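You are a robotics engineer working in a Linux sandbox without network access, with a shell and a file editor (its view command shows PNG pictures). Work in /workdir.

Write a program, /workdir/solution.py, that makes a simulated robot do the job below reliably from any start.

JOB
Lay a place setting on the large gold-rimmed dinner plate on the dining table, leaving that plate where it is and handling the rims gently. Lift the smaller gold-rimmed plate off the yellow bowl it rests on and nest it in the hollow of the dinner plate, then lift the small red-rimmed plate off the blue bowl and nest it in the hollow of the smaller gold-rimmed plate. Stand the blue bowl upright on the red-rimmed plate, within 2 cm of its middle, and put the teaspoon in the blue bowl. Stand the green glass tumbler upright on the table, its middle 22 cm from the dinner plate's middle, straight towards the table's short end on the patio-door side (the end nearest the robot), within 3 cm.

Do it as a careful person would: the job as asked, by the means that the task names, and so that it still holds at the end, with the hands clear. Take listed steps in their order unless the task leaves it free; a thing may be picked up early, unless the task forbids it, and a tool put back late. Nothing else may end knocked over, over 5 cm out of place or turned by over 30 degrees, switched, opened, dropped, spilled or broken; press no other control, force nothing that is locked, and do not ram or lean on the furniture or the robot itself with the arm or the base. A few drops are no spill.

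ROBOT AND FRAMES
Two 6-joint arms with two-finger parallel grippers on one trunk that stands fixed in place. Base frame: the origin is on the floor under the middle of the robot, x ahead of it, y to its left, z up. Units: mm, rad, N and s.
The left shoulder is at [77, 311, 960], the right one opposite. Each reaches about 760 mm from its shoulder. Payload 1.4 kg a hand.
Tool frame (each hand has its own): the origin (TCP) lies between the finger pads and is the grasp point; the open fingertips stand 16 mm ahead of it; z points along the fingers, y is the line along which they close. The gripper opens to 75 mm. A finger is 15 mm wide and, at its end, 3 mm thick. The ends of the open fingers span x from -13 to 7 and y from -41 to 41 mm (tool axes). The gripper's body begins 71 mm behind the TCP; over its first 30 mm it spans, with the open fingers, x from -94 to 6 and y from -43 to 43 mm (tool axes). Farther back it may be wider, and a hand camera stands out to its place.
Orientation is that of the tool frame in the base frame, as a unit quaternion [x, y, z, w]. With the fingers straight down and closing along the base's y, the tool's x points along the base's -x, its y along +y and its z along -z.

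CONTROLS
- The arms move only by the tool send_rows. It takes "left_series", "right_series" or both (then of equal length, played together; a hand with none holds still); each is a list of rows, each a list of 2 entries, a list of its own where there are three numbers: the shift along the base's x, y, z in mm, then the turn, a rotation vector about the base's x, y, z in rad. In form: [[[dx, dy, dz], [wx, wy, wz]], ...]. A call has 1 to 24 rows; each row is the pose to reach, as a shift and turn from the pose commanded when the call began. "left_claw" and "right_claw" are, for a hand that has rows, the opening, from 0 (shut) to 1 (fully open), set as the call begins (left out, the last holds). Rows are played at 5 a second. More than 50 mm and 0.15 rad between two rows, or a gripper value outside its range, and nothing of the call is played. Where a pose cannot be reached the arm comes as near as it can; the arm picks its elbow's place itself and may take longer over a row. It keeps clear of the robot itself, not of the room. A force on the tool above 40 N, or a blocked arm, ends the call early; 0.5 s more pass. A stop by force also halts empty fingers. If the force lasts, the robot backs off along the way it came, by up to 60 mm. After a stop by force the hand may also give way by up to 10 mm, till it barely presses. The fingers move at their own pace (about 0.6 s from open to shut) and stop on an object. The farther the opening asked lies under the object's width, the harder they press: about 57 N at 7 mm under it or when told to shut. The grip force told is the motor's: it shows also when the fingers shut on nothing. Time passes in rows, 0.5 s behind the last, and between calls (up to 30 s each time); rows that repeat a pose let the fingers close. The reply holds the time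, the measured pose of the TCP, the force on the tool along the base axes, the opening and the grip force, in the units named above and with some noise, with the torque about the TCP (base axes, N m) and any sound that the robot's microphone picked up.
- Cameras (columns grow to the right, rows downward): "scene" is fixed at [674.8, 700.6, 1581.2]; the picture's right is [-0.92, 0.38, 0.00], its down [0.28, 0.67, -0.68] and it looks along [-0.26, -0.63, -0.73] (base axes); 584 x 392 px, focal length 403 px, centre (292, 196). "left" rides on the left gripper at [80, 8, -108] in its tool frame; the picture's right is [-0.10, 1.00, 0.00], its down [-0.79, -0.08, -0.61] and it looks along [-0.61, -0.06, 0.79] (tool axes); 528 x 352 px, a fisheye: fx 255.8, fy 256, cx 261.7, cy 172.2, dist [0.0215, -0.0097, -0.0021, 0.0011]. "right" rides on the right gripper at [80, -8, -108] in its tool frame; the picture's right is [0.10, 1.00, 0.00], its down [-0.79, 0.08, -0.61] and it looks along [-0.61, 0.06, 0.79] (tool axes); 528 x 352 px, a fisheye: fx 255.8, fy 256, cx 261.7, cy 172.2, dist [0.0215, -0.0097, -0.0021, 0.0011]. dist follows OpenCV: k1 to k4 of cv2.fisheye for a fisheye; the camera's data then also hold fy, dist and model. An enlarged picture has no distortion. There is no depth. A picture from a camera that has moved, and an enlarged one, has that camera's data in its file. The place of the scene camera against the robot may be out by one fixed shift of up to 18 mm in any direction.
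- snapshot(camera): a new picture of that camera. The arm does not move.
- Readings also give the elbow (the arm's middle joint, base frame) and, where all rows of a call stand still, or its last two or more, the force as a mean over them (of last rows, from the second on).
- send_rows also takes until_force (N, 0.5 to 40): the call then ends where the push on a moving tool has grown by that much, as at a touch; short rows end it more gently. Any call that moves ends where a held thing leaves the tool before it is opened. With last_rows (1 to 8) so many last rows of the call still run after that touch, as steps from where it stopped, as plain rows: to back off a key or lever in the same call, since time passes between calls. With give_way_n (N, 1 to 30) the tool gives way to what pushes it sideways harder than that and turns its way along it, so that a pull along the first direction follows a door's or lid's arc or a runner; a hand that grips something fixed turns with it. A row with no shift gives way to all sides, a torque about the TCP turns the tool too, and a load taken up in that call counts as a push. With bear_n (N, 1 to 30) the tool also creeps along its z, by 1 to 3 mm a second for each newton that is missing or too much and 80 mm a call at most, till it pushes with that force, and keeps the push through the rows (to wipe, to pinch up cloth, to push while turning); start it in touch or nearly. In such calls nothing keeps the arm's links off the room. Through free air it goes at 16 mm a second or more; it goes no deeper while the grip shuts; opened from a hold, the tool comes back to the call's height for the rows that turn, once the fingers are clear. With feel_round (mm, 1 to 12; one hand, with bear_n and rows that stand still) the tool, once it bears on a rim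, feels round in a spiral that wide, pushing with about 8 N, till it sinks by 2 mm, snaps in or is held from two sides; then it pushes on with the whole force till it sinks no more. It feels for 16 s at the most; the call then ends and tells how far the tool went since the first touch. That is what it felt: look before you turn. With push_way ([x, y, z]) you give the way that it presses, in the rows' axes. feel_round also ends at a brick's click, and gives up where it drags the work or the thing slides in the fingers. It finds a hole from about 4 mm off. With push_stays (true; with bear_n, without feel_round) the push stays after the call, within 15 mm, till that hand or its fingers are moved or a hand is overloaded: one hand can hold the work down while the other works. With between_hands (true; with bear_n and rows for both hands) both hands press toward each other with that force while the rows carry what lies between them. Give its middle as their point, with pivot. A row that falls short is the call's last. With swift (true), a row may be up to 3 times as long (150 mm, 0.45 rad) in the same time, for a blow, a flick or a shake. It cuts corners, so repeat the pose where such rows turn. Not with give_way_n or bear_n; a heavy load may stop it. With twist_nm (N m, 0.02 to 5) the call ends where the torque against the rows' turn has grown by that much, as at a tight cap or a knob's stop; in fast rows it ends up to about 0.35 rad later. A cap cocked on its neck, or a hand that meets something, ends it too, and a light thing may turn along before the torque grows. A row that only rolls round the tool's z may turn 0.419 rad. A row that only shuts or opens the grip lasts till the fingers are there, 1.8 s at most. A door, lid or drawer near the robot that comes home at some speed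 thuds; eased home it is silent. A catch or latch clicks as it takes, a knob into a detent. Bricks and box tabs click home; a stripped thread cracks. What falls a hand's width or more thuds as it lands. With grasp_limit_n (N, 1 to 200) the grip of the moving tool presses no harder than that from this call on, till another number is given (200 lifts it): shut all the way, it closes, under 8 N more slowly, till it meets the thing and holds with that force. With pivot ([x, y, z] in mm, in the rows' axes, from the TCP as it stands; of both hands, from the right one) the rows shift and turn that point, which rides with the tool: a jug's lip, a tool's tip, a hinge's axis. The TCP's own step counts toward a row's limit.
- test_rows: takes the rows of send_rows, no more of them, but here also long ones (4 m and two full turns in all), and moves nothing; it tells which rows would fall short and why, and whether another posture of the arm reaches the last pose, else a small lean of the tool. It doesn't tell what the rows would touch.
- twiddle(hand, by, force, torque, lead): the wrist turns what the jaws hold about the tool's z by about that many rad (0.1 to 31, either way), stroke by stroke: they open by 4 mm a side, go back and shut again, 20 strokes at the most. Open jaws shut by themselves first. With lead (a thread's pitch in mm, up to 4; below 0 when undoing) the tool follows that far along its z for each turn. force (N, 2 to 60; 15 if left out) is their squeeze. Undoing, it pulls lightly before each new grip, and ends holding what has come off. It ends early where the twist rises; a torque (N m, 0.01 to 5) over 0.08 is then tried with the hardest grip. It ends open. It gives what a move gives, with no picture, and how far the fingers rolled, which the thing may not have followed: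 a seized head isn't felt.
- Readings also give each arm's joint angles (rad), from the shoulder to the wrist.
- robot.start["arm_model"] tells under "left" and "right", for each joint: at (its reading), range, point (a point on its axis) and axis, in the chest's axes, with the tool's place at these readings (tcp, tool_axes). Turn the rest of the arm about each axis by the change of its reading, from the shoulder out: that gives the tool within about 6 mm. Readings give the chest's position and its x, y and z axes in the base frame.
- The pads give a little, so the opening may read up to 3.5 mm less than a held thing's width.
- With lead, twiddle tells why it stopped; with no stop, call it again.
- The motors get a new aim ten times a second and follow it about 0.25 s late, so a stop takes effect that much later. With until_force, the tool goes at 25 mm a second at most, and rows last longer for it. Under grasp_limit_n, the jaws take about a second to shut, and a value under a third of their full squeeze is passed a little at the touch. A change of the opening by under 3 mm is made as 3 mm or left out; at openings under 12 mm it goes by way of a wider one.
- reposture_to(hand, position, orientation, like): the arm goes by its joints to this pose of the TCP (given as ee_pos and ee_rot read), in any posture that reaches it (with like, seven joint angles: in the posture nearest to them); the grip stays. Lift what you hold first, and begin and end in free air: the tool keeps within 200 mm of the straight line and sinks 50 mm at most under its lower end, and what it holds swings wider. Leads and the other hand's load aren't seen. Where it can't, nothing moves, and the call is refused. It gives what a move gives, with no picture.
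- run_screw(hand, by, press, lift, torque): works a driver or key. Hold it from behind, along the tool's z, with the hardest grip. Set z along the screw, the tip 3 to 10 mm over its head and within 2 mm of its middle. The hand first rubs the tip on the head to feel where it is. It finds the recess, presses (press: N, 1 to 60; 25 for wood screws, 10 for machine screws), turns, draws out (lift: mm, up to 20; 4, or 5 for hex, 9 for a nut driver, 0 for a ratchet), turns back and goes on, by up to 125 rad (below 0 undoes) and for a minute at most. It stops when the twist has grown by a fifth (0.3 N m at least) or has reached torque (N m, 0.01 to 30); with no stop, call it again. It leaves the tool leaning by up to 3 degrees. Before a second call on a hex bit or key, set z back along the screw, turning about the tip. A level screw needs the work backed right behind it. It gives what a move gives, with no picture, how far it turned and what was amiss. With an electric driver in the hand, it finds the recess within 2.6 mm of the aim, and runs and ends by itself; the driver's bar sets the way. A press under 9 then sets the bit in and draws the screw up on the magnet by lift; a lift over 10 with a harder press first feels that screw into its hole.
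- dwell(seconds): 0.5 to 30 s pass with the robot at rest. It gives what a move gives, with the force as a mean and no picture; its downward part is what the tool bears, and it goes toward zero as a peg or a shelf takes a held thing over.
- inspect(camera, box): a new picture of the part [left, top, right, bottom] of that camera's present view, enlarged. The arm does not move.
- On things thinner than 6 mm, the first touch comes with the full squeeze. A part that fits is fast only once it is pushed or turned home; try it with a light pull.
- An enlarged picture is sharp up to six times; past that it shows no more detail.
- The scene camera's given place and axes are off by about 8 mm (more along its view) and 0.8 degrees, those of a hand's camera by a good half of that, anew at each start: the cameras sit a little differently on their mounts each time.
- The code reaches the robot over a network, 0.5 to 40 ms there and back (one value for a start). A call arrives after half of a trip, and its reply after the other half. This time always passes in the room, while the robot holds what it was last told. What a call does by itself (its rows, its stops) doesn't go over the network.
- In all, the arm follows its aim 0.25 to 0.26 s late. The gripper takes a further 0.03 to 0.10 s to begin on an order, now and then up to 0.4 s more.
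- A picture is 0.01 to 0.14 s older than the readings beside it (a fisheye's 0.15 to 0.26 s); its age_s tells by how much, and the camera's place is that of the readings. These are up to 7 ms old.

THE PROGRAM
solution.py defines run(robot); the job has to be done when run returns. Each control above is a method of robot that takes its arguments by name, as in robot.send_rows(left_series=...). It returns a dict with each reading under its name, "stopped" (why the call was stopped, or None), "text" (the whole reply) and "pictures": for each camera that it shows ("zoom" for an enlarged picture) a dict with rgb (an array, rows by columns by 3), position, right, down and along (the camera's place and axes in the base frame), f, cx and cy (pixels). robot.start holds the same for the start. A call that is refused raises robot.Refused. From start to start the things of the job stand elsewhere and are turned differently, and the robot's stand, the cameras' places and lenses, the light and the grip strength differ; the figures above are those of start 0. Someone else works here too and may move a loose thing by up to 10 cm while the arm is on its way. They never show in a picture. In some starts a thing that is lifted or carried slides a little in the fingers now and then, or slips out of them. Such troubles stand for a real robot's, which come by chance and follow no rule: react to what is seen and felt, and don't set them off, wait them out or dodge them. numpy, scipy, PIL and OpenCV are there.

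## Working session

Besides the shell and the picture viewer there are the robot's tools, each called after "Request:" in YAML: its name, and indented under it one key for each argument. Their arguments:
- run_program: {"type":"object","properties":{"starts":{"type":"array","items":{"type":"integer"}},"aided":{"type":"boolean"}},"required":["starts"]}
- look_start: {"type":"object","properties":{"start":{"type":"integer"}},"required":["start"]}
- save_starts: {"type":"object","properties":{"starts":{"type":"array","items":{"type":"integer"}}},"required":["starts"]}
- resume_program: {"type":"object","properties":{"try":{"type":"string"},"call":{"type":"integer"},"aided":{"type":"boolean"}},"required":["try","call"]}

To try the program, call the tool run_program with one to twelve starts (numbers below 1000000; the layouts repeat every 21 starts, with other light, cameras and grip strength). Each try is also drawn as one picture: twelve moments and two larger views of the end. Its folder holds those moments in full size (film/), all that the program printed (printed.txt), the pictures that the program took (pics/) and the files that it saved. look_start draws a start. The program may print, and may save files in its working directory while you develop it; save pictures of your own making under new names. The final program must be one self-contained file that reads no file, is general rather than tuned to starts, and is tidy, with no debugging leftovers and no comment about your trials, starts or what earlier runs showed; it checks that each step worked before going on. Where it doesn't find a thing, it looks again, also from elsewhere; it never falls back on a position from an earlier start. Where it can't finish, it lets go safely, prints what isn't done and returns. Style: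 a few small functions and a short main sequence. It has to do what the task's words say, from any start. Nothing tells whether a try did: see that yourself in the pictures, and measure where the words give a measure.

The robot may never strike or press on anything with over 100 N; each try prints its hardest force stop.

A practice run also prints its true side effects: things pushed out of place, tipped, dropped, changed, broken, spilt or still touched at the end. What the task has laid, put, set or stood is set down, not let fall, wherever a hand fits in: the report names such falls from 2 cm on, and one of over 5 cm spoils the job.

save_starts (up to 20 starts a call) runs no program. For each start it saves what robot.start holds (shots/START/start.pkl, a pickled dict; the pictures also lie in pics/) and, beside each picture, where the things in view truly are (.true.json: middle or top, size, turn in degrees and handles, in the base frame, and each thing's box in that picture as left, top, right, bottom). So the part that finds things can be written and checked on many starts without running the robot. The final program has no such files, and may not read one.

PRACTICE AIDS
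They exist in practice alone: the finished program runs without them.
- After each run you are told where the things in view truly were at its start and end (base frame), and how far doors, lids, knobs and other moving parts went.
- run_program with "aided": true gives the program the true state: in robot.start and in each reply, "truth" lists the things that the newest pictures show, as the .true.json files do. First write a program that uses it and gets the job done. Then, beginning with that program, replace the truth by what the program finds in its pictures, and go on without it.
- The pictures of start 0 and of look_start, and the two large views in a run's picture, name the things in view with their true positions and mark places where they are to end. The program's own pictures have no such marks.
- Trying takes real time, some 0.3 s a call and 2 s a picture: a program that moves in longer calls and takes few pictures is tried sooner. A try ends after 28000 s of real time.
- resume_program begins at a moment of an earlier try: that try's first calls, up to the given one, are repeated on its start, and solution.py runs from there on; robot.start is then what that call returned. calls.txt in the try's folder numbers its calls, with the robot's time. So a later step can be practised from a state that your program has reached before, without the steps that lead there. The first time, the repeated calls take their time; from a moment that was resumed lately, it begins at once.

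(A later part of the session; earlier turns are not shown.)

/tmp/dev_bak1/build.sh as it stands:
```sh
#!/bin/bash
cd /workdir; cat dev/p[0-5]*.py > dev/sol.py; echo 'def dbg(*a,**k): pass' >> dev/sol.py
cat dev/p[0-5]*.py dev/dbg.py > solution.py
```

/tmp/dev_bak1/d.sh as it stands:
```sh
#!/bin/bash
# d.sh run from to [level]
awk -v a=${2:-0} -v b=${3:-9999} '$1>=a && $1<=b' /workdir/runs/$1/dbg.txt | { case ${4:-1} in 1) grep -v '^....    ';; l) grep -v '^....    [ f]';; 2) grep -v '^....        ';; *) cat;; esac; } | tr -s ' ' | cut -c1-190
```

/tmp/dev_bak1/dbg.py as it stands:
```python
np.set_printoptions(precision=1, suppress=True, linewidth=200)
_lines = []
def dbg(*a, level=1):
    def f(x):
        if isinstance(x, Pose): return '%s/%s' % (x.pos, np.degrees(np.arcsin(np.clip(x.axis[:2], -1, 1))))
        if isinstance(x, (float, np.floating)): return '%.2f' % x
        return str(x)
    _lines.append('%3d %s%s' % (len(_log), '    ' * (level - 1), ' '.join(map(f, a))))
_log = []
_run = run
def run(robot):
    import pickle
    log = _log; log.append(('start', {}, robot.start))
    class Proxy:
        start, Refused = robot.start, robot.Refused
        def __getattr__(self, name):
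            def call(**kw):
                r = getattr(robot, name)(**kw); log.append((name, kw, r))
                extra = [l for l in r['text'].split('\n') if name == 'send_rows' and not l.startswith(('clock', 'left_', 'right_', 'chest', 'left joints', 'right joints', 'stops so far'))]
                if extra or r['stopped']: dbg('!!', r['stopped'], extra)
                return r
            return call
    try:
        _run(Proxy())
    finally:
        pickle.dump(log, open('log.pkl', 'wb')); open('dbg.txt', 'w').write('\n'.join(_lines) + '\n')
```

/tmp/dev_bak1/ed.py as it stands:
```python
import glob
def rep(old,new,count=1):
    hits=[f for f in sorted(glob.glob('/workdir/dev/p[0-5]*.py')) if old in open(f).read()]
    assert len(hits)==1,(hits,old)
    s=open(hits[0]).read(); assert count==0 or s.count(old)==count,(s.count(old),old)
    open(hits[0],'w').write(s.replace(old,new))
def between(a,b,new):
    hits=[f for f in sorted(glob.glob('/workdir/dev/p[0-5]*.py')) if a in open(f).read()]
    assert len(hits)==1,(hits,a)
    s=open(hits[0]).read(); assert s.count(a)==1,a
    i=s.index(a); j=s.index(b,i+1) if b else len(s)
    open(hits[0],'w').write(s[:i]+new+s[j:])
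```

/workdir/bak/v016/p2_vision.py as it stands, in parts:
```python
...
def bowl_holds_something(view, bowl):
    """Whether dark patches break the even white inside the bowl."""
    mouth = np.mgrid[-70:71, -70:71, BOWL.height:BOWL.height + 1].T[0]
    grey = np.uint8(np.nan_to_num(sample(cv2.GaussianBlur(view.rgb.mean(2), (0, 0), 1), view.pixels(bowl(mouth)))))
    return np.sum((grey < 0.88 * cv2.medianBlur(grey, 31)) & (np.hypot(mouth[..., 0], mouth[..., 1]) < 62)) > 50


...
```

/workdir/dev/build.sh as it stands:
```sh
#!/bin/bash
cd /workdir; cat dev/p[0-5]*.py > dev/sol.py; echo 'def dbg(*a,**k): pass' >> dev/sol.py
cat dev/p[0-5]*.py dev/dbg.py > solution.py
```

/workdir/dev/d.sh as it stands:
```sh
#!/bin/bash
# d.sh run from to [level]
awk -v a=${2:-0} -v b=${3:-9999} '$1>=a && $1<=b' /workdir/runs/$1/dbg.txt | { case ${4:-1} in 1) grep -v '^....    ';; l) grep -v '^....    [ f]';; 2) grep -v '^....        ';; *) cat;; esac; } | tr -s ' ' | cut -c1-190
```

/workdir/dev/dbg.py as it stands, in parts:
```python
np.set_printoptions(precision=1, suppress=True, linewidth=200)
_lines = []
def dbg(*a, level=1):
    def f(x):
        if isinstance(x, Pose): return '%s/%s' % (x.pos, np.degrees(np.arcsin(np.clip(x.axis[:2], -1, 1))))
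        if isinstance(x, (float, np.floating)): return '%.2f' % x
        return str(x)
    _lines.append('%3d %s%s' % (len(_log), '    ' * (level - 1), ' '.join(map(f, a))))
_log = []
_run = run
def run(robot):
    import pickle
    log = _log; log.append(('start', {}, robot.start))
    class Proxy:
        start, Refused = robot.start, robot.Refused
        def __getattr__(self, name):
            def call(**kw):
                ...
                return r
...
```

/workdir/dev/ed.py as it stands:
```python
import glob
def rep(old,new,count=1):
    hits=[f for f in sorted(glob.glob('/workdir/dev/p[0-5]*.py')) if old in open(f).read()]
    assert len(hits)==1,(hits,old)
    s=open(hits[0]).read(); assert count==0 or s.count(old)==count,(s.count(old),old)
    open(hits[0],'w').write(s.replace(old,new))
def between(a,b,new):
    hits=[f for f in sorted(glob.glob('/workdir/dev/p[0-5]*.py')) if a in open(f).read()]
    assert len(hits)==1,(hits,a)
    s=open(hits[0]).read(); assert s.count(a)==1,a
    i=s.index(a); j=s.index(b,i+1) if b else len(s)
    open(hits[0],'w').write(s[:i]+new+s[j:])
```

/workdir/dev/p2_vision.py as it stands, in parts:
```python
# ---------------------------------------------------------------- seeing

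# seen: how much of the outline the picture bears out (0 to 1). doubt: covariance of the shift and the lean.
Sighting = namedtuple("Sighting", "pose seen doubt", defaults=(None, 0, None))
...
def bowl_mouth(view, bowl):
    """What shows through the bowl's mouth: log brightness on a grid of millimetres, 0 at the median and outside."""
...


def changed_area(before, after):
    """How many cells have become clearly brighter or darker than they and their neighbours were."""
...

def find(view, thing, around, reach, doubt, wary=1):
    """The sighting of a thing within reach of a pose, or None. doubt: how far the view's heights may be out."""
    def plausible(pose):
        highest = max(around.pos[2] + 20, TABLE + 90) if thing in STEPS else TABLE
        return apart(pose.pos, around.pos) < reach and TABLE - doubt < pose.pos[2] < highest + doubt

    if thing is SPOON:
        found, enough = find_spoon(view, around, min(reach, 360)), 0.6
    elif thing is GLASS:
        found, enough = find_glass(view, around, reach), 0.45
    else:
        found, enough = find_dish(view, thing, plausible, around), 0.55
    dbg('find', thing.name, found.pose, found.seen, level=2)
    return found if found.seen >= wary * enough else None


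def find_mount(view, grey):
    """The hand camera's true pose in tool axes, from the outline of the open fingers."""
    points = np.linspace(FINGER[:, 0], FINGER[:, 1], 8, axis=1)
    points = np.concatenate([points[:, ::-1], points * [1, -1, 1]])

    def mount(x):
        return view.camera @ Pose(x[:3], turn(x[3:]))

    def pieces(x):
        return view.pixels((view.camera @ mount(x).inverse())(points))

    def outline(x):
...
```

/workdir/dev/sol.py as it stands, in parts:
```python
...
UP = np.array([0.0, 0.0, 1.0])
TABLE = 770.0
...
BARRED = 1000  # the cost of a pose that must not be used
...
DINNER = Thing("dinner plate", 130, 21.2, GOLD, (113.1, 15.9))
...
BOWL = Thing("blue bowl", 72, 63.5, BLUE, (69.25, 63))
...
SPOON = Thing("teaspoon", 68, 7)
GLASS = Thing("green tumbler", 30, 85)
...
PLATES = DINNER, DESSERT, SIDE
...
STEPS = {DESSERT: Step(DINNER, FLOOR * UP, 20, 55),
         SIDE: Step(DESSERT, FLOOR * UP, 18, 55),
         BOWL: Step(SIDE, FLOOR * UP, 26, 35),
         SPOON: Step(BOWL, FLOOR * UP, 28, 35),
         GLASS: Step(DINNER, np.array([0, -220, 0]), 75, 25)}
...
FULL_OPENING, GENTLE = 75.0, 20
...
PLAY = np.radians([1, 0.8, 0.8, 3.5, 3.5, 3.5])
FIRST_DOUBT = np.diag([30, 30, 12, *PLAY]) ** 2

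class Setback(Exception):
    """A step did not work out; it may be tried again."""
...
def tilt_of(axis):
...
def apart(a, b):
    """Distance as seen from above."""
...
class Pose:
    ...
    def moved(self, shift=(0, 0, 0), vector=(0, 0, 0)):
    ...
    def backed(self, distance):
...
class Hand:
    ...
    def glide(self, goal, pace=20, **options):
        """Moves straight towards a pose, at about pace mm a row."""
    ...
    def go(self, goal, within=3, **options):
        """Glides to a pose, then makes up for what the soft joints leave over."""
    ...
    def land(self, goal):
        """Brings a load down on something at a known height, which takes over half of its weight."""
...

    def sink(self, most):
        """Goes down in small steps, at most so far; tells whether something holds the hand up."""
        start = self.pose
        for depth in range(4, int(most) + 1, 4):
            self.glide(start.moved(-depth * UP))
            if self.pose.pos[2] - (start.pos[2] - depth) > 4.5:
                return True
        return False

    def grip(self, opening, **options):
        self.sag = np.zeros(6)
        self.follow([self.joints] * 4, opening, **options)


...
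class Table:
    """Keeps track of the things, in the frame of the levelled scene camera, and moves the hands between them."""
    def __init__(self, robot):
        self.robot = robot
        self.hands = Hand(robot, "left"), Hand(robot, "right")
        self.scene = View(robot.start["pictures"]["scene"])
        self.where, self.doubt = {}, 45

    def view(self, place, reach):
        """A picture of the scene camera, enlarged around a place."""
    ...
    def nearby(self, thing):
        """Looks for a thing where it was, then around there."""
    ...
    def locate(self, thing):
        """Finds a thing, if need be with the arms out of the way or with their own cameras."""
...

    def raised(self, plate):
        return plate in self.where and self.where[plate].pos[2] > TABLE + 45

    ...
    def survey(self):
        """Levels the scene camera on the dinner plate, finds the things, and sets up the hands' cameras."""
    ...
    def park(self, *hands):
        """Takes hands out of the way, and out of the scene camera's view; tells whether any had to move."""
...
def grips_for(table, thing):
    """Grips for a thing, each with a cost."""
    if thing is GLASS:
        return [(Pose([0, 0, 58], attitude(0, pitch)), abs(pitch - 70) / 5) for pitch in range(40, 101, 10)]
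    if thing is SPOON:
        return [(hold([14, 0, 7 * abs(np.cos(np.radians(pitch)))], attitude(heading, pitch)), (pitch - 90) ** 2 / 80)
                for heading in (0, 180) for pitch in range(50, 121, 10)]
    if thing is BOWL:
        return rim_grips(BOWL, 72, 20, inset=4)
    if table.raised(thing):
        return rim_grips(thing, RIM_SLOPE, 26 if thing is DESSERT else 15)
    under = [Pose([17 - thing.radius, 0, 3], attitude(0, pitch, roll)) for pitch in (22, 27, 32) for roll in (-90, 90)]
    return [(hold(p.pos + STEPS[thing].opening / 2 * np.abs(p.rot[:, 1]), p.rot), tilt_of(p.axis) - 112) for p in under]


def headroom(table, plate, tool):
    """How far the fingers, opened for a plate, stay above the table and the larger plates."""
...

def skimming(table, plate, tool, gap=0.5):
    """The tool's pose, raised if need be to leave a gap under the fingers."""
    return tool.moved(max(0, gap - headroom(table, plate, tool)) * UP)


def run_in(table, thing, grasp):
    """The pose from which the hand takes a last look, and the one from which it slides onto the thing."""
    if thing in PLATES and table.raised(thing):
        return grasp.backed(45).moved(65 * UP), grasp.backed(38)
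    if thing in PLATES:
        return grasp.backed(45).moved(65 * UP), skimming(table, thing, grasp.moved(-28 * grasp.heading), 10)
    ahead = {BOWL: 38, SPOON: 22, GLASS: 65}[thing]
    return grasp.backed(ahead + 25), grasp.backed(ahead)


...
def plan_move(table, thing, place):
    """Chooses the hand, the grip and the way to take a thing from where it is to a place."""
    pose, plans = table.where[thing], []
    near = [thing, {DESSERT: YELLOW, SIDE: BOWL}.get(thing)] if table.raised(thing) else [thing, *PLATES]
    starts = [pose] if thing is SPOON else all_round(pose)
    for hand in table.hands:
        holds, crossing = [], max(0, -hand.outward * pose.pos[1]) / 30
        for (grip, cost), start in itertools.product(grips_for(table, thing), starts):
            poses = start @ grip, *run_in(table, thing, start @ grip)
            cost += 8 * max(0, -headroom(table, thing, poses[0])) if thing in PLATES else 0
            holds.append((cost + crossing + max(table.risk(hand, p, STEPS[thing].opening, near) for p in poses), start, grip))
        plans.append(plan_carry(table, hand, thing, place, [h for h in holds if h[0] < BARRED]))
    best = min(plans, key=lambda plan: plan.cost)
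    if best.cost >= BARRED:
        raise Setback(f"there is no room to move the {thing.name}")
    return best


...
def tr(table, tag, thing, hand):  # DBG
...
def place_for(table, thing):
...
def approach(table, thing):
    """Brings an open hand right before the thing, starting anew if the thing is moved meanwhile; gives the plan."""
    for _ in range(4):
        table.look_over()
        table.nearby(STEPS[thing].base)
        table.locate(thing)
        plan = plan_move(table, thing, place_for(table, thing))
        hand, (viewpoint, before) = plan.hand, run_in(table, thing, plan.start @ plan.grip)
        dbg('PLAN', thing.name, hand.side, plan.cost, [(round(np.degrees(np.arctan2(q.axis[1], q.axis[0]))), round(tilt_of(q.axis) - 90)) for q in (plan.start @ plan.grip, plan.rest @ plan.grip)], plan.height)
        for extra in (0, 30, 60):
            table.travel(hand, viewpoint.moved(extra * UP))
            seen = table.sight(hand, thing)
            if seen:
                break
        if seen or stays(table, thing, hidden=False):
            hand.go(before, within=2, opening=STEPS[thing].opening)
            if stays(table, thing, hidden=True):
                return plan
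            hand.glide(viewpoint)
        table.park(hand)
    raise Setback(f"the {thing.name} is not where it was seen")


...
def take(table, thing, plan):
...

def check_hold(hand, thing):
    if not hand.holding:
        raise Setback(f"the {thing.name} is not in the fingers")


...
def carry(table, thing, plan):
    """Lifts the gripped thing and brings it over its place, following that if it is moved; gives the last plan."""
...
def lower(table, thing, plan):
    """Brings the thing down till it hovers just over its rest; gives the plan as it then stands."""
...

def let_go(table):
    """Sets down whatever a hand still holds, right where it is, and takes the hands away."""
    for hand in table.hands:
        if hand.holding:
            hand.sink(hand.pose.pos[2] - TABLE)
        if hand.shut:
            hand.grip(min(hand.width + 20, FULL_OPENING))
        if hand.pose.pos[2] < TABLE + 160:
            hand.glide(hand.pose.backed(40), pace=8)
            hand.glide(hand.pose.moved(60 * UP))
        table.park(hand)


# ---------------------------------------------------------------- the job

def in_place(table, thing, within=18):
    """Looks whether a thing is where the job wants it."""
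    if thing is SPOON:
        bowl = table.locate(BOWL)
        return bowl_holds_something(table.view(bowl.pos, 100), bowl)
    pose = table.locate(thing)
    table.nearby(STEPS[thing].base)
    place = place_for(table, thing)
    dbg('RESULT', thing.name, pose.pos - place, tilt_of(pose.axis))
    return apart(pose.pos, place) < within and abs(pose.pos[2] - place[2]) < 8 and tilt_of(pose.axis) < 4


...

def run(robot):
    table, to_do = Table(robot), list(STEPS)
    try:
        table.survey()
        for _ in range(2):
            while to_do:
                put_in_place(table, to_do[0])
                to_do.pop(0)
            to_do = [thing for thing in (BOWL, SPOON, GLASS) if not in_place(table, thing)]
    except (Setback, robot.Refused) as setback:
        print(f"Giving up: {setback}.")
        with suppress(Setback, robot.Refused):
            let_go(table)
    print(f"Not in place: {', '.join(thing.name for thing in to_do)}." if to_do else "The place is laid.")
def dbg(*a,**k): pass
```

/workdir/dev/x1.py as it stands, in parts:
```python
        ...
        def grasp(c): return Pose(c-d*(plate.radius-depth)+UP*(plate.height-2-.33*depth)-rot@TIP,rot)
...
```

```bash
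cd /workdir/dev && python3 - <<'E'
from ed import *
between('    def sink(self, most):','    def grip(self','''    def sink(self, most):
        """Goes down in small steps, at most so far, till something holds the hand up."""
        start = self.pose
        for depth in range(5, int(most) + 1, 5):
            self.glide(start.moved(-depth * UP))
            if self.pose.pos[2] - (start.pos[2] - depth) > STICKING:
                return

''')
rep('''FIRST_DOUBT = np''','''STICKING = 10  # how far friction alone can keep the hand behind its aim
FIRST_DOUBT = np''')
between('''    if thing is SPOON:
        hand.go(grasp.moved(9''','def check_hold','''    if thing is SPOON:
        hand.go(grasp.moved(9 * UP), within=2, pace=6)
        hand.sink(35)
        hand.glide(hand.pose.moved(-5 * UP), pace=2, opening=0, grasp_limit_n=GENTLE)
    elif thing in PLATES and not table.raised(thing):
        for back in (22, 0):
            hand.glide(skimming(table, thing, grasp.moved(-back * grasp.heading), 0), pace=4)
    else:
        hand.glide(grasp, pace=6)
        if np.linalg.norm(hand.pose.pos - grasp.pos) > 8:
            raise Setback(f"the fingers did not get round the {thing.name}")
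    tr(table, 'at', thing, hand)  # DBG
    for squeeze in (GENTLE, STEPS[thing].squeeze):
        hand.grip(0, grasp_limit_n=squeeze)
    tr(table, 'shut', thing, hand)  # DBG
    check_hold(hand, thing)
    if thing in PLATES and hand.width > 7.5:
        raise Setback(f"the fingers hold more than the {thing.name}")


''')
rep('tool, gap=0.5):','tool, gap):')
rep('''            cost += 8 * max(0, -headroom(table, thing, poses[0])) if thing in PLATES else 0
''','''            if thing in PLATES:
                cost += np.interp(headroom(table, thing, poses[0]), [-3.1, -3, 0], [BARRED, 40, 0])
''')
rep('''    if thing is BOWL:
        hand.land(plan.rest @ plan.grip)
    else:
        hand.sink(24 if thing is SPOON else 48)
''','''    if thing is GLASS:
        hand.sink(60)
    else:
        hand.land(plan.rest @ plan.grip)
''')
between('def let_go','\n\n# ------','''def let_go(table):
    """Sets down whatever a hand still holds, right where it is, and takes the hands away."""
    for hand in 3 * table.hands:
        with suppress(Setback):
            if hand.holding:
                hand.sink(hand.pose.pos[2] - TABLE + STICKING)
            if hand.shut:
                hand.grip(min(hand.width + 20, FULL_OPENING))
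            if hand.pose.pos[2] < TABLE + 160:
                hand.glide(hand.pose.backed(40), pace=8)
                hand.glide(hand.pose.moved(60 * UP))
            table.park(hand)
''')
rep('''    if thing is SPOON:
        bowl = table.locate(BOWL)
        return bowl_holds_something(table.view(bowl.pos, 100), bowl)
''','''    if thing is SPOON:
        return table.empty_bowl is not None and changed_area(table.empty_bowl, table.look_into_bowl()) > 350
''')
rep('''        plan = plan_move(table, thing, place_for(table, thing))
''','''        if thing is SPOON:
            table.empty_bowl = table.look_into_bowl()
        plan = plan_move(table, thing, place_for(table, thing))
''')
rep('self.where, self.doubt = {}, 45','self.where, self.doubt, self.empty_bowl = {}, 45, None')
rep('''    def raised(self, plate):''','''    def look_into_bowl(self):
        bowl = self.locate(BOWL)
        return bowl_mouth(self.view(bowl.pos, 100), bowl)

    def raised(self, plate):''')
between('def run(robot)','','''def run(robot):
    table, done = Table(robot), [DINNER]
    try:
        table.survey()
        for thing, step in STEPS.items():
            if step.base in done and put_in_place(table, thing):
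                done.append(thing)
        done = [thing for thing in done if thing in PLATES or in_place(table, thing, 28) or put_in_place(table, thing)]
    except (Setback, robot.Refused) as setback:
        print(f"Giving up: {setback}")
        let_go(table)
    undone = [thing.name for thing in STEPS if thing not in done]
    print(f"Not in place: {', '.join(undone)}." if undone else "The place is laid.")
''')
between('def in_place','def run(robot)','''def in_place(table, thing, within):
    """Looks whether a thing is where the job wants it."""
    if thing is SPOON:
        return table.empty_bowl is not None and changed_area(table.empty_bowl, table.look_into_bowl()) > 350
    pose = table.locate(thing)
    table.nearby(STEPS[thing].base)
    place = place_for(table, thing)
    dbg('RESULT', thing.name, pose.pos - place, tilt_of(pose.axis))
    return apart(pose.pos, place) < within and abs(pose.pos[2] - place[2]) < 8 and tilt_of(pose.axis) < 4


def put_in_place(table, thing):
    """Moves a thing to its place, anew if it falls on the way or ends up askew; tells whether it got there."""
    for within in (16, 18, 20, 24, 28):
        in_the_air = False
        try:
            plan = approach(table, thing)
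            take(table, thing, plan)
            in_the_air = True
            plan = lower(table, thing, carry(table, thing, plan))
            in_the_air = False
            (lay_plate if thing in PLATES else set_down)(table, thing, plan)
            table.where[thing] = plan.rest if thing is not SPOON else table.where[thing]
            table.park(plan.hand)
        except Setback as setback:
            print(f"Setback with the {thing.name}: {setback}")
            dbg('SETBACK', setback)
            let_go(table)
        if in_the_air and thing is not SPOON:
            del table.where[thing]
        elif in_place(table, thing, within):
            return True
    return False


''')
E
bash build.sh; cd ..; python3 -c "import solution"
```

```text
(no output)
```

Request:
run_program:
  starts: [84,85,86,87,88,89,90,91,92,93,94,80]
  aided: true

```text
start 84: the program ran to its end; ended at 425 s after 291 calls; force stops 0; side effects: none; picture: runs/018_start84/film.png
truly, at the start (base frame, mm): gold rimmed dessert plate middle [530.0, 320.0, 859.0], turned -180.0 degrees; gold rimmed dinner plate middle [614.0, 19.0, 781.0], turned 180.0 degrees; holiday side plate middle [530.0, -209.0, 834.0], turned -180.0 degrees; blue cereal bowl middle [530.0, -210.0, 802.0], turned -180.0 degrees; green juice tumbler middle [311.0, -146.0, 813.0], turned 94.0 degrees; teaspoon middle [357.0, 115.0, 773.0], turned -21.0 degrees; yellow latte bowl middle [530.0, 320.0, 810.0], turned -180.0 degrees; pewter centerpiece dish middle [520.0, 750.0, 810.0], turned -180.0 degrees
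truly, at the end (base frame, mm): gold rimmed dessert plate middle [613.0, 21.0, 782.0], turned 147.0 degrees; gold rimmed dinner plate middle [613.0, 19.0, 781.0], turned 180.0 degrees; holiday side plate middle [614.0, 22.0, 785.0], turned -149.0 degrees; blue cereal bowl middle [618.0, 21.0, 813.0], turned -169.0 degrees; green juice tumbler middle [619.0, -195.0, 813.0], turned 96.0 degrees; teaspoon middle [604.0, 7.0, 821.0], turned 55.0 degrees
The place is laid.

start 85: the program ran to its end; ended at 317 s after 249 calls; force stops 0; side effects: none; picture: runs/018_start85/film.png
truly, at the start (base frame, mm): gold rimmed dessert plate middle [530.0, 320.0, 859.0], turned -180.0 degrees; gold rimmed dinner plate middle [562.0, 48.0, 781.0], turned 180.0 degrees; holiday side plate middle [530.0, -209.0, 834.0], turned -180.0 degrees; blue cereal bowl middle [530.0, -210.0, 802.0], turned -180.0 degrees; green juice tumbler middle [285.0, -74.0, 813.0], turned 137.0 degrees; teaspoon middle [372.0, 268.0, 773.0], turned 51.0 degrees; pewter centerpiece dish middle [520.0, 750.0, 810.0], turned -180.0 degrees; yellow latte bowl middle [530.0, 320.0, 810.0], turned -180.0 degrees
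truly, at the end (base frame, mm): gold rimmed dessert plate middle [561.0, 48.0, 782.0], turned 169.0 degrees; gold rimmed dinner plate middle [562.0, 48.0, 781.0], turned 180.0 degrees; holiday side plate middle [562.0, 48.0, 785.0], turned -179.0 degrees; blue cereal bowl middle [561.0, 48.0, 813.0], turned -178.0 degrees; green juice tumbler middle [560.0, -172.0, 813.0], turned 137.0 degrees; teaspoon middle [556.0, 28.0, 821.0], turned 72.0 degrees; yellow latte bowl middle [530.0, 320.0, 810.0], turned -180.0 degrees
The place is laid.

start 86: the program ran to its end; ended at 337 s after 269 calls; force stops 0; side effects: none; picture: runs/018_start86/film.png
truly, at the start (base frame, mm): gold rimmed dessert plate middle [530.0, 220.0, 859.0], turned -180.0 degrees; gold rimmed dinner plate middle [582.0, -58.0, 781.0], turned 180.0 degrees; holiday side plate middle [530.0, -309.0, 834.0], turned -180.0 degrees; blue cereal bowl middle [530.0, -310.0, 802.0], turned -180.0 degrees; green juice tumbler middle [286.0, -63.0, 813.0], turned 25.0 degrees; teaspoon middle [345.0, 115.0, 773.0], turned 100.0 degrees; yellow latte bowl middle [530.0, 220.0, 810.0], turned -180.0 degrees; pewter centerpiece dish middle [520.0, 650.0, 810.0], turned -180.0 degrees; red ceramic tree middle [830.0, 250.0, 880.0], turned -180.0 degrees
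truly, at the end (base frame, mm): gold rimmed dessert plate middle [578.0, -57.0, 782.0], turned 158.0 degrees; gold rimmed dinner plate middle [581.0, -58.0, 781.0], turned 179.0 degrees; holiday side plate middle [579.0, -56.0, 785.0], turned 180.0 degrees; blue cereal bowl middle [577.0, -55.0, 813.0], turned 173.0 degrees; green juice tumbler middle [577.0, -276.0, 813.0], turned 24.0 degrees; teaspoon middle [592.0, -77.0, 822.0], turned 123.0 degrees; yellow latte bowl middle [530.0, 220.0, 810.0], turned 180.0 degrees; pewter centerpiece dish middle [520.0, 650.0, 810.0], turned -180.0 degrees
Setback with the blue bowl: stopped in row 7 (right hand): the held thing left the tool; the commanded pose is now the measured one
The place is laid.

start 87: the program ran to its end; ended at 304 s after 245 calls; force stops 0; side effects: none; picture: runs/018_start87/film.png
truly, at the start (base frame, mm): gold rimmed dessert plate middle [480.0, 270.0, 859.0], turned -180.0 degrees; gold rimmed dinner plate middle [443.0, 7.0, 781.0], turned 180.0 degrees; holiday side plate middle [480.0, -259.0, 834.0], turned -180.0 degrees; blue cereal bowl middle [480.0, -260.0, 802.0], turned -180.0 degrees; green juice tumbler middle [239.0, -247.0, 813.0], turned -2.0 degrees; teaspoon middle [265.0, 261.0, 773.0], turned 102.0 degrees; yellow latte bowl middle [480.0, 270.0, 810.0], turned -180.0 degrees; red ceramic tree middle [780.0, 300.0, 880.0], turned -180.0 degrees; pewter centerpiece dish middle [470.0, 700.0, 810.0], turned -180.0 degrees
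truly, at the end (base frame, mm): gold rimmed dessert plate middle [439.0, 7.0, 782.0], turned 160.0 degrees; gold rimmed dinner plate middle [443.0, 7.0, 781.0], turned 180.0 degrees; holiday side plate middle [438.0, 7.0, 785.0], turned -175.0 degrees; blue cereal bowl middle [439.0, 5.0, 813.0], turned -158.0 degrees; green juice tumbler middle [443.0, -209.0, 813.0], turned -1.0 degrees; teaspoon middle [433.0, -15.0, 820.0], turned 76.0 degrees; yellow latte bowl middle [480.0, 270.0, 810.0], turned 180.0 degrees; pewter centerpiece dish middle [470.0, 700.0, 810.0], turned -180.0 degrees
The place is laid.

start 88: the program ran to its end; ended at 354 s after 265 calls; force stops 0; side effects: none; picture: runs/018_start88/film.png
truly, at the start (base frame, mm): gold rimmed dessert plate middle [530.0, 220.0, 859.0], turned -180.0 degrees; gold rimmed dinner plate middle [523.0, -80.0, 781.0], turned 180.0 degrees; holiday side plate middle [530.0, -309.0, 834.0], turned -180.0 degrees; blue cereal bowl middle [530.0, -310.0, 802.0], turned -180.0 degrees; green juice tumbler middle [306.0, -137.0, 813.0], turned -107.0 degrees; teaspoon middle [303.0, 49.0, 773.0], turned -68.0 degrees; yellow latte bowl middle [530.0, 220.0, 810.0], turned -180.0 degrees; pewter centerpiece dish middle [520.0, 650.0, 810.0], turned -180.0 degrees; red ceramic tree middle [830.0, 250.0, 880.0], turned -180.0 degrees
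truly, at the end (base frame, mm): gold rimmed dessert plate middle [527.0, -77.0, 782.0], turned 137.0 degrees; gold rimmed dinner plate middle [523.0, -80.0, 781.0], turned -180.0 degrees; holiday side plate middle [528.0, -78.0, 785.0], turned -159.0 degrees; blue cereal bowl middle [542.0, -84.0, 813.0], turned -175.0 degrees; green juice tumbler middle [525.0, -297.0, 813.0], turned -107.0 degrees; teaspoon middle [551.0, -61.0, 821.0], turned -131.0 degrees; yellow latte bowl middle [530.0, 220.0, 810.0], turned -180.0 degrees
The place is laid.

start 89: the program ran to its end; ended at 327 s after 259 calls; force stops 0; side effects: none; picture: runs/018_start89/film.png
truly, at the start (base frame, mm): gold rimmed dessert plate middle [530.0, 320.0, 859.0], turned -180.0 degrees; gold rimmed dinner plate middle [495.0, 97.0, 781.0], turned 180.0 degrees; holiday side plate middle [530.0, -209.0, 834.0], turned -180.0 degrees; blue cereal bowl middle [530.0, -210.0, 802.0], turned -180.0 degrees; green juice tumbler middle [308.0, 48.0, 813.0], turned -21.0 degrees; teaspoon middle [368.0, 315.0, 773.0], turned 99.0 degrees; pewter centerpiece dish middle [520.0, 750.0, 810.0], turned -180.0 degrees; yellow latte bowl middle [530.0, 320.0, 810.0], turned -180.0 degrees
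truly, at the end (base frame, mm): gold rimmed dessert plate middle [493.0, 94.0, 782.0], turned 161.0 degrees; gold rimmed dinner plate middle [495.0, 97.0, 781.0], turned 180.0 degrees; holiday side plate middle [493.0, 94.0, 785.0], turned -165.0 degrees; blue cereal bowl middle [492.0, 95.0, 813.0], turned 169.0 degrees; green juice tumbler middle [497.0, -121.0, 813.0], turned -23.0 degrees; dining table top [790.0, 825.0, 770.0], turned -180.0 degrees; teaspoon middle [508.0, 107.0, 820.0], turned -141.0 degrees; yellow latte bowl middle [530.0, 320.0, 810.0], turned 180.0 degrees
The place is laid.

start 90: the program ran to its end; ended at 183 s after 201 calls; force stops 0; side effects: none; picture: runs/018_start90/film.png
truly, at the start (base frame, mm): gold rimmed dessert plate middle [480.0, 220.0, 859.0], turned -180.0 degrees; gold rimmed dinner plate middle [449.0, -75.0, 781.0], turned 180.0 degrees; holiday side plate middle [480.0, -309.0, 834.0], turned -180.0 degrees; blue cereal bowl middle [480.0, -310.0, 802.0], turned -180.0 degrees; green juice tumbler middle [341.0, -295.0, 813.0], turned 16.0 degrees; teaspoon middle [282.0, 172.0, 773.0], turned -114.0 degrees; yellow latte bowl middle [480.0, 220.0, 810.0], turned -180.0 degrees; pewter centerpiece dish middle [470.0, 650.0, 810.0], turned -180.0 degrees
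truly, at the end (base frame, mm): gold rimmed dessert plate middle [446.0, -75.0, 782.0], turned 149.0 degrees; gold rimmed dinner plate middle [449.0, -75.0, 781.0], turned -180.0 degrees; holiday side plate middle [446.0, -72.0, 785.0], turned -152.0 degrees; blue cereal bowl middle [480.0, -311.0, 802.0], turned 178.0 degrees; green juice tumbler middle [341.0, -295.0, 813.0], turned 16.0 degrees; teaspoon middle [282.0, 172.0, 773.0], turned -114.0 degrees; yellow latte bowl middle [480.0, 220.0, 810.0], turned 179.0 degrees; pewter centerpiece dish middle [470.0, 650.0, 810.0], turned -180.0 degrees
Setback with the red-rimmed plate: there is no room to move the red-rimmed plate
Setback with the red-rimmed plate: there is no room to move the red-rimmed plate
Setback with the red-rimmed plate: there is no room to move the red-rimmed plate
Setback with the red-rimmed plate: there is no room to move the red-rimmed plate
Setback with the green tumbler: there is no room to move the green tumbler
Setback with the green tumbler: there is no room to move the green tumbler
Setback with the green tumbler: there is no room to move the green tumbler
Setback with the green tumbler: there is no room to move the green tumbler
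Setback with the green tumbler: there is no room to move the green tumbler
Not in place: red-rimmed plate, blue bowl, teaspoon, green tumbler.

start 91: the program ran to its end; ended at 320 s after 249 calls; force stops 0; side effects: none; picture: runs/018_start91/film.png
truly, at the start (base frame, mm): gold rimmed dessert plate middle [580.0, 270.0, 859.0], turned -180.0 degrees; gold rimmed dinner plate middle [613.0, -15.0, 781.0], turned 180.0 degrees; holiday side plate middle [580.0, -259.0, 834.0], turned -180.0 degrees; blue cereal bowl middle [580.0, -260.0, 802.0], turned -180.0 degrees; green juice tumbler middle [435.0, -218.0, 813.0], turned -80.0 degrees; teaspoon middle [390.0, 257.0, 773.0], turned -155.0 degrees; yellow latte bowl middle [580.0, 270.0, 810.0], turned -180.0 degrees; pewter centerpiece dish middle [570.0, 700.0, 810.0], turned -180.0 degrees
truly, at the end (base frame, mm): gold rimmed dessert plate middle [612.0, -13.0, 782.0], turned 160.0 degrees; gold rimmed dinner plate middle [613.0, -15.0, 781.0], turned 180.0 degrees; holiday side plate middle [614.0, -15.0, 785.0], turned 171.0 degrees; blue cereal bowl middle [614.0, -14.0, 813.0], turned 179.0 degrees; green juice tumbler middle [614.0, -232.0, 813.0], turned -79.0 degrees; teaspoon middle [632.0, -25.0, 821.0], turned 149.0 degrees; yellow latte bowl middle [580.0, 270.0, 810.0], turned 180.0 degrees
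The place is laid.

start 92: the program ran to its end; ended at 169 s after 179 calls; force stops 0; side effects: none; picture: runs/018_start92/film.png
truly, at the start (base frame, mm): gold rimmed dessert plate middle [530.0, 270.0, 859.0], turned -180.0 degrees; gold rimmed dinner plate middle [544.0, -14.0, 781.0], turned 180.0 degrees; holiday side plate middle [530.0, -259.0, 834.0], turned -180.0 degrees; blue cereal bowl middle [530.0, -260.0, 802.0], turned -180.0 degrees; green juice tumbler middle [349.0, -168.0, 813.0], turned 118.0 degrees; teaspoon middle [379.0, 226.0, 773.0], turned -123.0 degrees; yellow latte bowl middle [530.0, 270.0, 810.0], turned -180.0 degrees; pewter centerpiece dish middle [520.0, 700.0, 810.0], turned -180.0 degrees; red ceramic tree middle [830.0, 300.0, 880.0], turned -180.0 degrees
truly, at the end (base frame, mm): gold rimmed dessert plate middle [541.0, -12.0, 782.0], turned 150.0 degrees; gold rimmed dinner plate middle [544.0, -14.0, 781.0], turned 180.0 degrees; holiday side plate middle [542.0, -9.0, 785.0], turned -141.0 degrees; blue cereal bowl middle [529.0, -260.0, 802.0], turned 180.0 degrees; green juice tumbler middle [349.0, -168.0, 813.0], turned 118.0 degrees; teaspoon middle [379.0, 226.0, 773.0], turned -123.0 degrees; yellow latte bowl middle [530.0, 270.0, 810.0], turned 180.0 degrees
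Setback with the red-rimmed plate: there is no room to move the red-rimmed plate
Setback with the red-rimmed plate: there is no room to move the red-rimmed plate
Setback with the red-rimmed plate: there is no room to move the red-rimmed plate
Setback with the red-rimmed plate: there is no room to move the red-rimmed plate
Setback with the green tumbler: there is no room to move the green tumbler
Setback with the green tumbler: there is no room to move the green tumbler
Setback with the green tumbler: there is no room to move the green tumbler
Setback with the green tumbler: there is no room to move the green tumbler
Setback with the green tumbler: there is no room to move the green tumbler
Not in place: red-rimmed plate, blue bowl, teaspoon, green tumbler.

start 93: the program ran to its end; ended at 322 s after 253 calls; force stops 0; side effects: none; picture: runs/018_start93/film.png
truly, at the start (base frame, mm): gold rimmed dessert plate middle [530.0, 320.0, 859.0], turned -180.0 degrees; gold rimmed dinner plate middle [602.0, 65.0, 781.0], turned 180.0 degrees; holiday side plate middle [530.0, -209.0, 834.0], turned -180.0 degrees; blue cereal bowl middle [530.0, -210.0, 802.0], turned -180.0 degrees; green juice tumbler middle [291.0, -156.0, 813.0], turned 178.0 degrees; teaspoon middle [301.0, 320.0, 773.0], turned 120.0 degrees; pewter centerpiece dish middle [520.0, 750.0, 810.0], turned -180.0 degrees; yellow latte bowl middle [530.0, 320.0, 810.0], turned -180.0 degrees
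truly, at the end (base frame, mm): gold rimmed dessert plate middle [599.0, 65.0, 782.0], turned 159.0 degrees; gold rimmed dinner plate middle [601.0, 65.0, 781.0], turned 180.0 degrees; holiday side plate middle [601.0, 65.0, 785.0], turned 175.0 degrees; blue cereal bowl middle [600.0, 63.0, 813.0], turned 177.0 degrees; green juice tumbler middle [603.0, -153.0, 813.0], turned 178.0 degrees; teaspoon middle [613.0, 43.0, 821.0], turned 129.0 degrees; yellow latte bowl middle [530.0, 320.0, 810.0], turned 180.0 degrees
The place is laid.

start 94: the program ran to its end; ended at 305 s after 241 calls; force stops 0; side effects: none; picture: runs/018_start94/film.png
truly, at the start (base frame, mm): gold rimmed dessert plate middle [530.0, 220.0, 859.0], turned -180.0 degrees; gold rimmed dinner plate middle [520.0, -9.0, 781.0], turned 180.0 degrees; holiday side plate middle [530.0, -309.0, 834.0], turned -180.0 degrees; blue cereal bowl middle [530.0, -310.0, 802.0], turned -180.0 degrees; green juice tumbler middle [393.0, -239.0, 813.0], turned -11.0 degrees; teaspoon middle [322.0, 2.0, 773.0], turned 119.0 degrees; yellow latte bowl middle [530.0, 220.0, 810.0], turned -180.0 degrees; pewter centerpiece dish middle [520.0, 650.0, 810.0], turned -180.0 degrees; red ceramic tree middle [830.0, 250.0, 880.0], turned -180.0 degrees
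truly, at the end (base frame, mm): gold rimmed dessert plate middle [518.0, -8.0, 782.0], turned 158.0 degrees; gold rimmed dinner plate middle [520.0, -9.0, 781.0], turned 180.0 degrees; holiday side plate middle [520.0, -8.0, 785.0], turned -180.0 degrees; blue cereal bowl middle [518.0, -8.0, 813.0], turned 175.0 degrees; green juice tumbler middle [520.0, -226.0, 813.0], turned -11.0 degrees; teaspoon middle [531.0, 9.0, 821.0], turned -120.0 degrees; yellow latte bowl middle [530.0, 220.0, 810.0], turned 180.0 degrees; pewter centerpiece dish middle [520.0, 650.0, 810.0], turned -180.0 degrees
The place is laid.

start 80: the program ran to its end; ended at 387 s after 269 calls; force stops 0; side effects: none; picture: runs/018_start80/film.png
truly, at the start (base frame, mm): gold rimmed dessert plate middle [530.0, 270.0, 859.0], turned -180.0 degrees; gold rimmed dinner plate middle [528.0, 20.0, 781.0], turned 180.0 degrees; holiday side plate middle [530.0, -259.0, 834.0], turned -180.0 degrees; blue cereal bowl middle [530.0, -260.0, 802.0], turned -180.0 degrees; green juice tumbler middle [334.0, -201.0, 813.0], turned -100.0 degrees; teaspoon middle [333.0, 272.0, 773.0], turned -1.0 degrees; yellow latte bowl middle [530.0, 270.0, 810.0], turned -180.0 degrees; pewter centerpiece dish middle [520.0, 700.0, 810.0], turned -180.0 degrees; red ceramic tree middle [830.0, 300.0, 880.0], turned -180.0 degrees
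truly, at the end (base frame, mm): gold rimmed dessert plate middle [527.0, 22.0, 782.0], turned 160.0 degrees; gold rimmed dinner plate middle [528.0, 20.0, 781.0], turned 180.0 degrees; holiday side plate middle [525.0, 21.0, 785.0], turned 172.0 degrees; blue cereal bowl middle [526.0, 24.0, 813.0], turned -174.0 degrees; green juice tumbler middle [527.0, -199.0, 813.0], turned -101.0 degrees; teaspoon middle [517.0, 5.0, 821.0], turned 68.0 degrees; yellow latte bowl middle [530.0, 270.0, 810.0], turned 180.0 degrees
The place is laid.
```

```bash
cd /workdir && for s in 90 92; do bash dev/d.sh 018_start$s 0 140 2 | grep -B3 "RESULT" | head -12 | cut -c1-110; bash dev/d.sh 018_start$s 0 140 2 | grep -A6 "over side" | cut -c1-110; echo; done; grep -h "RESULT" runs/01[468]_*/dbg.txt | tr -d '[]' | awk '{n=NF; z=$(n-1); if (z>2||z<-2||$n>1.2) print}' | tr -s ' ' | sort -k3,3 | uniq -f1 | head -20
```

```text
 72 out dessert [448 -75 782 0 148] tip [338.5 -52.3 801.5] pitch 28.64 w 12.70 F [ 1.2 -0.9 -2. ]
 77 find smaller gold-rimmed plate [446.9 -60.5 774.3]/[-0. -0.] 1.00
 78 find dinner plate [448. -60.6 770.1]/[0. 0.] 1.00
 78 RESULT smaller gold-rimmed plate [-1.1 0.1 -0.1] 0.02
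--
117 out side [ 446 -72 785 0 -152] tip [344.3 -41.9 804.2] pitch 27.70 w 12.70 F [ 1.9 0.7 -3.1]
122 find red-rimmed plate [444.6 -57.1 777.7]/[-0. 0.] 1.00
123 find smaller gold-rimmed plate [450. -54. 782.5]/[ 0.8 -0.1] 0.55
123 RESULT red-rimmed plate [-5.5 -3.1 -9.1] 0.02
--
132 find smaller gold-rimmed plate [450.6 -53.3 783.4]/[ 0.8 -0.1] 0.52
133 find smaller gold-rimmed plate [450.4 -53.5 783.6]/[1. 0.1] 0.63
103 over side [ 449 -78 887 9 -152] tip [378.4 -52.7 880.1] pitch 9.82 w 2.90 F [-1.5 -1. 1. ]
104 find smaller gold-rimmed plate [446.6 -60.8 773.9]/[0. 0.] 0.77
105 find red-rimmed plate [449.5 -63.4 879.9]/[-8.9 2.4] 0.97
105 held [448.3 -61.5 880.7]/[-8.9 2. ] [449.5 -63.4 879.9]/[-8.9 2.4] tip [14.1 -2.1 -3.8]
107 low side [ 449 -72 806 6 -151] tip [379. -49.2 817.9] pitch 25.20 w 2.90 F [ 0. 0.6 -0.9]
108 find red-rimmed plate [446.4 -57.8 797.7]/[ 6.2 -1.6] 0.97
108 held [447.6 -58.4 798.8]/[ 6. -1.6] [446.4 -57.8 797.7]/[ 6.2 -1.6] tip [15.3 -2.5 -2.8]

 70 out dessert [542 -13 782 0 150] tip [426.7 -6.1 802.1] pitch 27.78 w 12.90 F [ 3.9 -4.9 -5.4]
 75 find smaller gold-rimmed plate [530. 0.4 774.3]/[0. 0.] 0.89
 76 find dinner plate [532.2 -1. 770.1]/[-0.1 0. ] 0.84
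 76 RESULT smaller gold-rimmed plate [-2.2 1.4 -0.1] 0.02
--
112 out side [ 542 -9 785 0 -141] tip [450.8 70.5 800.3] pitch 28.28 w 12.50 F [ 2.6 -1.6 -4.8]
116 find red-rimmed plate [530.9 3.7 778.1]/[-0. 0.1] 0.88
117 find smaller gold-rimmed plate [537. 1.6 783.6]/[ 0.9 -1.4] 0.59
117 RESULT red-rimmed plate [-6.1 2.1 -9.8] 0.06
--
122 SETBACK there is no room to move the red-rimmed plate
123 find red-rimmed plate [530.9 3.6 778. ]/[-0. 0.] 0.88
 98 over side [ 540 -13 888 8 -142] tip [476.3 48.5 881.1] pitch 10.78 w 2.30 F [ 3.6 -1.8 -4.6]
 99 find smaller gold-rimmed plate [530.1 0.5 774.4]/[-0. 0.] 0.65
100 find red-rimmed plate [528.6 -1.2 881. ]/[-5.5 5.7] 0.57
100 held [530.5 -1.5 875.5]/[-5.2 5.4] [528.6 -1.2 881. ]/[-5.5 5.7] tip [13.7 3.9 -5.3]
103 low side [ 546 -12 811 6 -142] tip [480.8 48.1 820.3] pitch 24.78 w 2.30 F [-2.9 0.9 0.3]
104 find red-rimmed plate [533.5 1.7 803.8]/[ 4.6 -3.9] 0.97
104 held [532. 0.4 802.8]/[ 4.7 -3.8] [533.5 1.7 803.8]/[ 4.6 -3.9] tip [13.4 2. -6.2]

136 RESULT blue bowl -33.6 -321. -12.8 0.39
155 RESULT blue bowl 2.2 -0.3 -3.9 0.12
157 RESULT blue bowl -2.6 -2.1 -2.1 0.11
163 RESULT blue bowl 1.2 -5.7 -5.6 0.03
193 RESULT blue bowl -3.8 0.9 -2.6 0.15
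250 RESULT blue bowl 1.3 -5.8 -5.7 0.02
262 RESULT blue bowl 18.4 -6.8 -4.1 0.14
246 RESULT green tumbler 2.7 6.8 2.1 0.01
250 RESULT green tumbler 2. 5. 2.8 0.00
264 RESULT green tumbler -2.5 1.9 2.7 0.00
270 RESULT green tumbler -0.9 2.3 4.1 0.01
117 RESULT red-rimmed plate -6.1 2.1 -9.8 0.06
117 RESULT red-rimmed plate 0.2 -0.9 -3. 0.01
119 RESULT red-rimmed plate 1.2 -1.4 2.2 0.05
120 RESULT red-rimmed plate -1. -0.3 -3. 0.04
120 RESULT red-rimmed plate -3.2 -1.8 -5.5 0.04
120 RESULT red-rimmed plate 1.5 0. -2.4 0.09
121 RESULT red-rimmed plate -1.7 -3.8 -3.8 0.01
121 RESULT red-rimmed plate -3.5 -1.5 -3.8 0.05
122 RESULT red-rimmed plate 0.4 -2.9 -3.4 0.02
```

```bash
cd /workdir && for s in 86 88; do bash dev/d.sh 018_start$s 0 400 1 | grep -A11 -m1 "PLAN blue" | cut -c1-130; echo; done; python3 dev/sinks.py 018 | grep '|'
```

```text
126 PLAN blue bowl right 5.03 [(-1, 72), (0, 72)] 832.13
134 at blue [ 529 -310 802 0 -180] tip [ 471.7 -309.2 811.7] pitch 71.68 w 26.20 F [-2.5 0.4 0.6]
137 shut blue [ 529 -307 803 2 -177] tip [ 472.5 -310.3 810.3] pitch 71.50 w 8.60 F [-1.3 0.4 2.1]
138 !! stopped in row 7 (right hand): the held thing left the tool; the commanded pose is now the measured one ['stopped in row 7 
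138 SETBACK stopped in row 7 (right hand): the held thing left the tool; the commanded pose is now the measured one
149 PLAN blue bowl right 5.03 [(29, 72), (30, 72)] 832.08
155 at blue [ 507 -319 802 0 171] tip [ 455.5 -338.1 814.2] pitch 71.87 w 26.80 F [-0.1 -0.8 2. ]
158 shut blue [ 507 -320 802 2 170] tip [ 454.8 -336.7 811.9] pitch 71.86 w 8.40 F [ 0.2 -0.2 2.2]
161 lift blue [ 508 -325 863 1 170] tip [ 456.8 -342.8 874.8] pitch 72.07 w 8.40 F [ 4.9 -1.8 -3.8]
162 held [ 513.1 -316.2 831.3]/[-0.5 1. ] [ 514.4 -318.8 832.8]/[-1.4 -0. ] tip [ 11. 7.2 -20.2]
164 over blue [572 -54 857 3 173] tip [523.7 -71.8 874. ] pitch 74.35 w 7.70 F [-9.1 -3.2 -3.1]
168 held [579. -47.3 829.5]/[ 1.3 -0.2] [577.2 -46.6 827.1]/[ 2.6 -1.8] tip [ 12. 7.3 -18.3]

124 PLAN blue bowl right 5.02 [(-1, 72), (0, 72)] 832.50
131 at blue [ 529 -305 802 0 -177] tip [ 460.1 -287.6 811.2] pitch 72.17 w 25.90 F [-3.2 0.4 1.5]
134 shut blue [ 529 -295 803 2 -166] tip [ 463.9 -288.1 812.1] pitch 71.35 w 5.90 F [-1.1 0.9 1.9]
137 lift blue [ 524 -295 862 1 -166] tip [ 459.8 -287.7 874.1] pitch 72.59 w 6.10 F [ 3.9 0.4 -3.9]
138 held [ 521.5 -283.9 830. ]/[0.6 0.3] [ 519.3 -274.9 829.1]/[0.4 1.4] tip [ 12.2 -13.9 -19.3]
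140 over blue [ 526 -77 864 0 -166] tip [461.2 -67.9 876.6] pitch 72.61 w 6.10 F [-7.3 -6.7 -3.8]
142 held [520.6 -53.3 832. ]/[ 0.5 -0.7] [520.6 -54.9 832.5]/[ 0.4 -0.1] tip [ 12.3 -12.8 -19.8]
144 low blue [ 526 -76 840 1 -166] tip [462.8 -68.4 851.6] pitch 72.48 w 6.10 F [-0.4 1. -0.5]
145 held [522.3 -55.3 807.7]/[ 0.3 -0.5] [521.5 -53.1 807.6]/[ 0.3 -0.5] tip [ 13.1 -15. -19.7]
148 touch blue [ 526 -78 814 1 -166] tip [462.3 -70.5 826. ] pitch 72.65 w 6.10 F [-0.8 1. 1.7]
151 out blue [ 526 -78 813 0 -166] tip [438.6 -74.2 892.3] pitch 72.93 w 26.10 F [ 0.5 -1.5 -3.1]
155 RESULT blue bowl [ 2.2 -0.3 -3.9] 0.12

018_80 | at s -1,-2,1,6,11,6 z771.7 p70 w8.0 w8.0 | touch s 2,7 z830 | touch t 0,0,0,1,6,10 z813
018_84 | at s 1,-3,-1,3,3,8,13,5 z773.4 p69 w7.5 w7.5 | touch s 17,8,7,7,12 z836 | touch t 2,-3,2,0,2,6,10,14 z813
018_85 | at s -1,-1,2,7,12,5 z774.4 p60 w7.8 w7.8 | touch s 0,4 z827 | touch t 0,0,0,-1,1,6,11 z813
018_86 | at s 0,-1,0,1,3,8,12,5 z772.4 p80 w7.0 w7.0 | touch s 0,1 z830 | touch t -2,0,0,1,5,10,14 z813
018_87 | at s -2,1,1,2,6,11,5 z771.1 p89 w7.7 w7.7 | touch s -1,3 z827 | touch t 1,0,-1,-1,0,4,9,14 z813
018_88 | at s 2,-2,0,1,6,11,5 z770.7 p70 w7.9 w7.9 | touch s 16,16,14,4,9 z836 | touch t -1,-1,-1,-1,0,4,9,14 z813
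018_89 | at s 0,0,4,8,13,5 z772.4 p90 w7.8 w7.8 | touch s 0,3 z826 | touch t 0,2,3,2,3,3,7,12 z813
018_91 | at s -2,0,1,0,1,5,10,5 z771.4 p79 w7.4 w7.4 | touch s 1,1 z826 | touch t -2,-2,-1,-1,-2,3,8,11 z813
018_93 | at s -1,0,2,6,11,5 z769.6 p89 w7.6 w7.6 | touch s 4,1,3 z826 | touch t 0,0,0,3,-1,1,6,11 z813
018_94 | at s 0,1,6,10,5 z776.1 p80 w8.6 w8.6 | touch s 3,2,2,2,3 z822 | touch t -1,-1,-3,-1,0,4,10,14 z813
```

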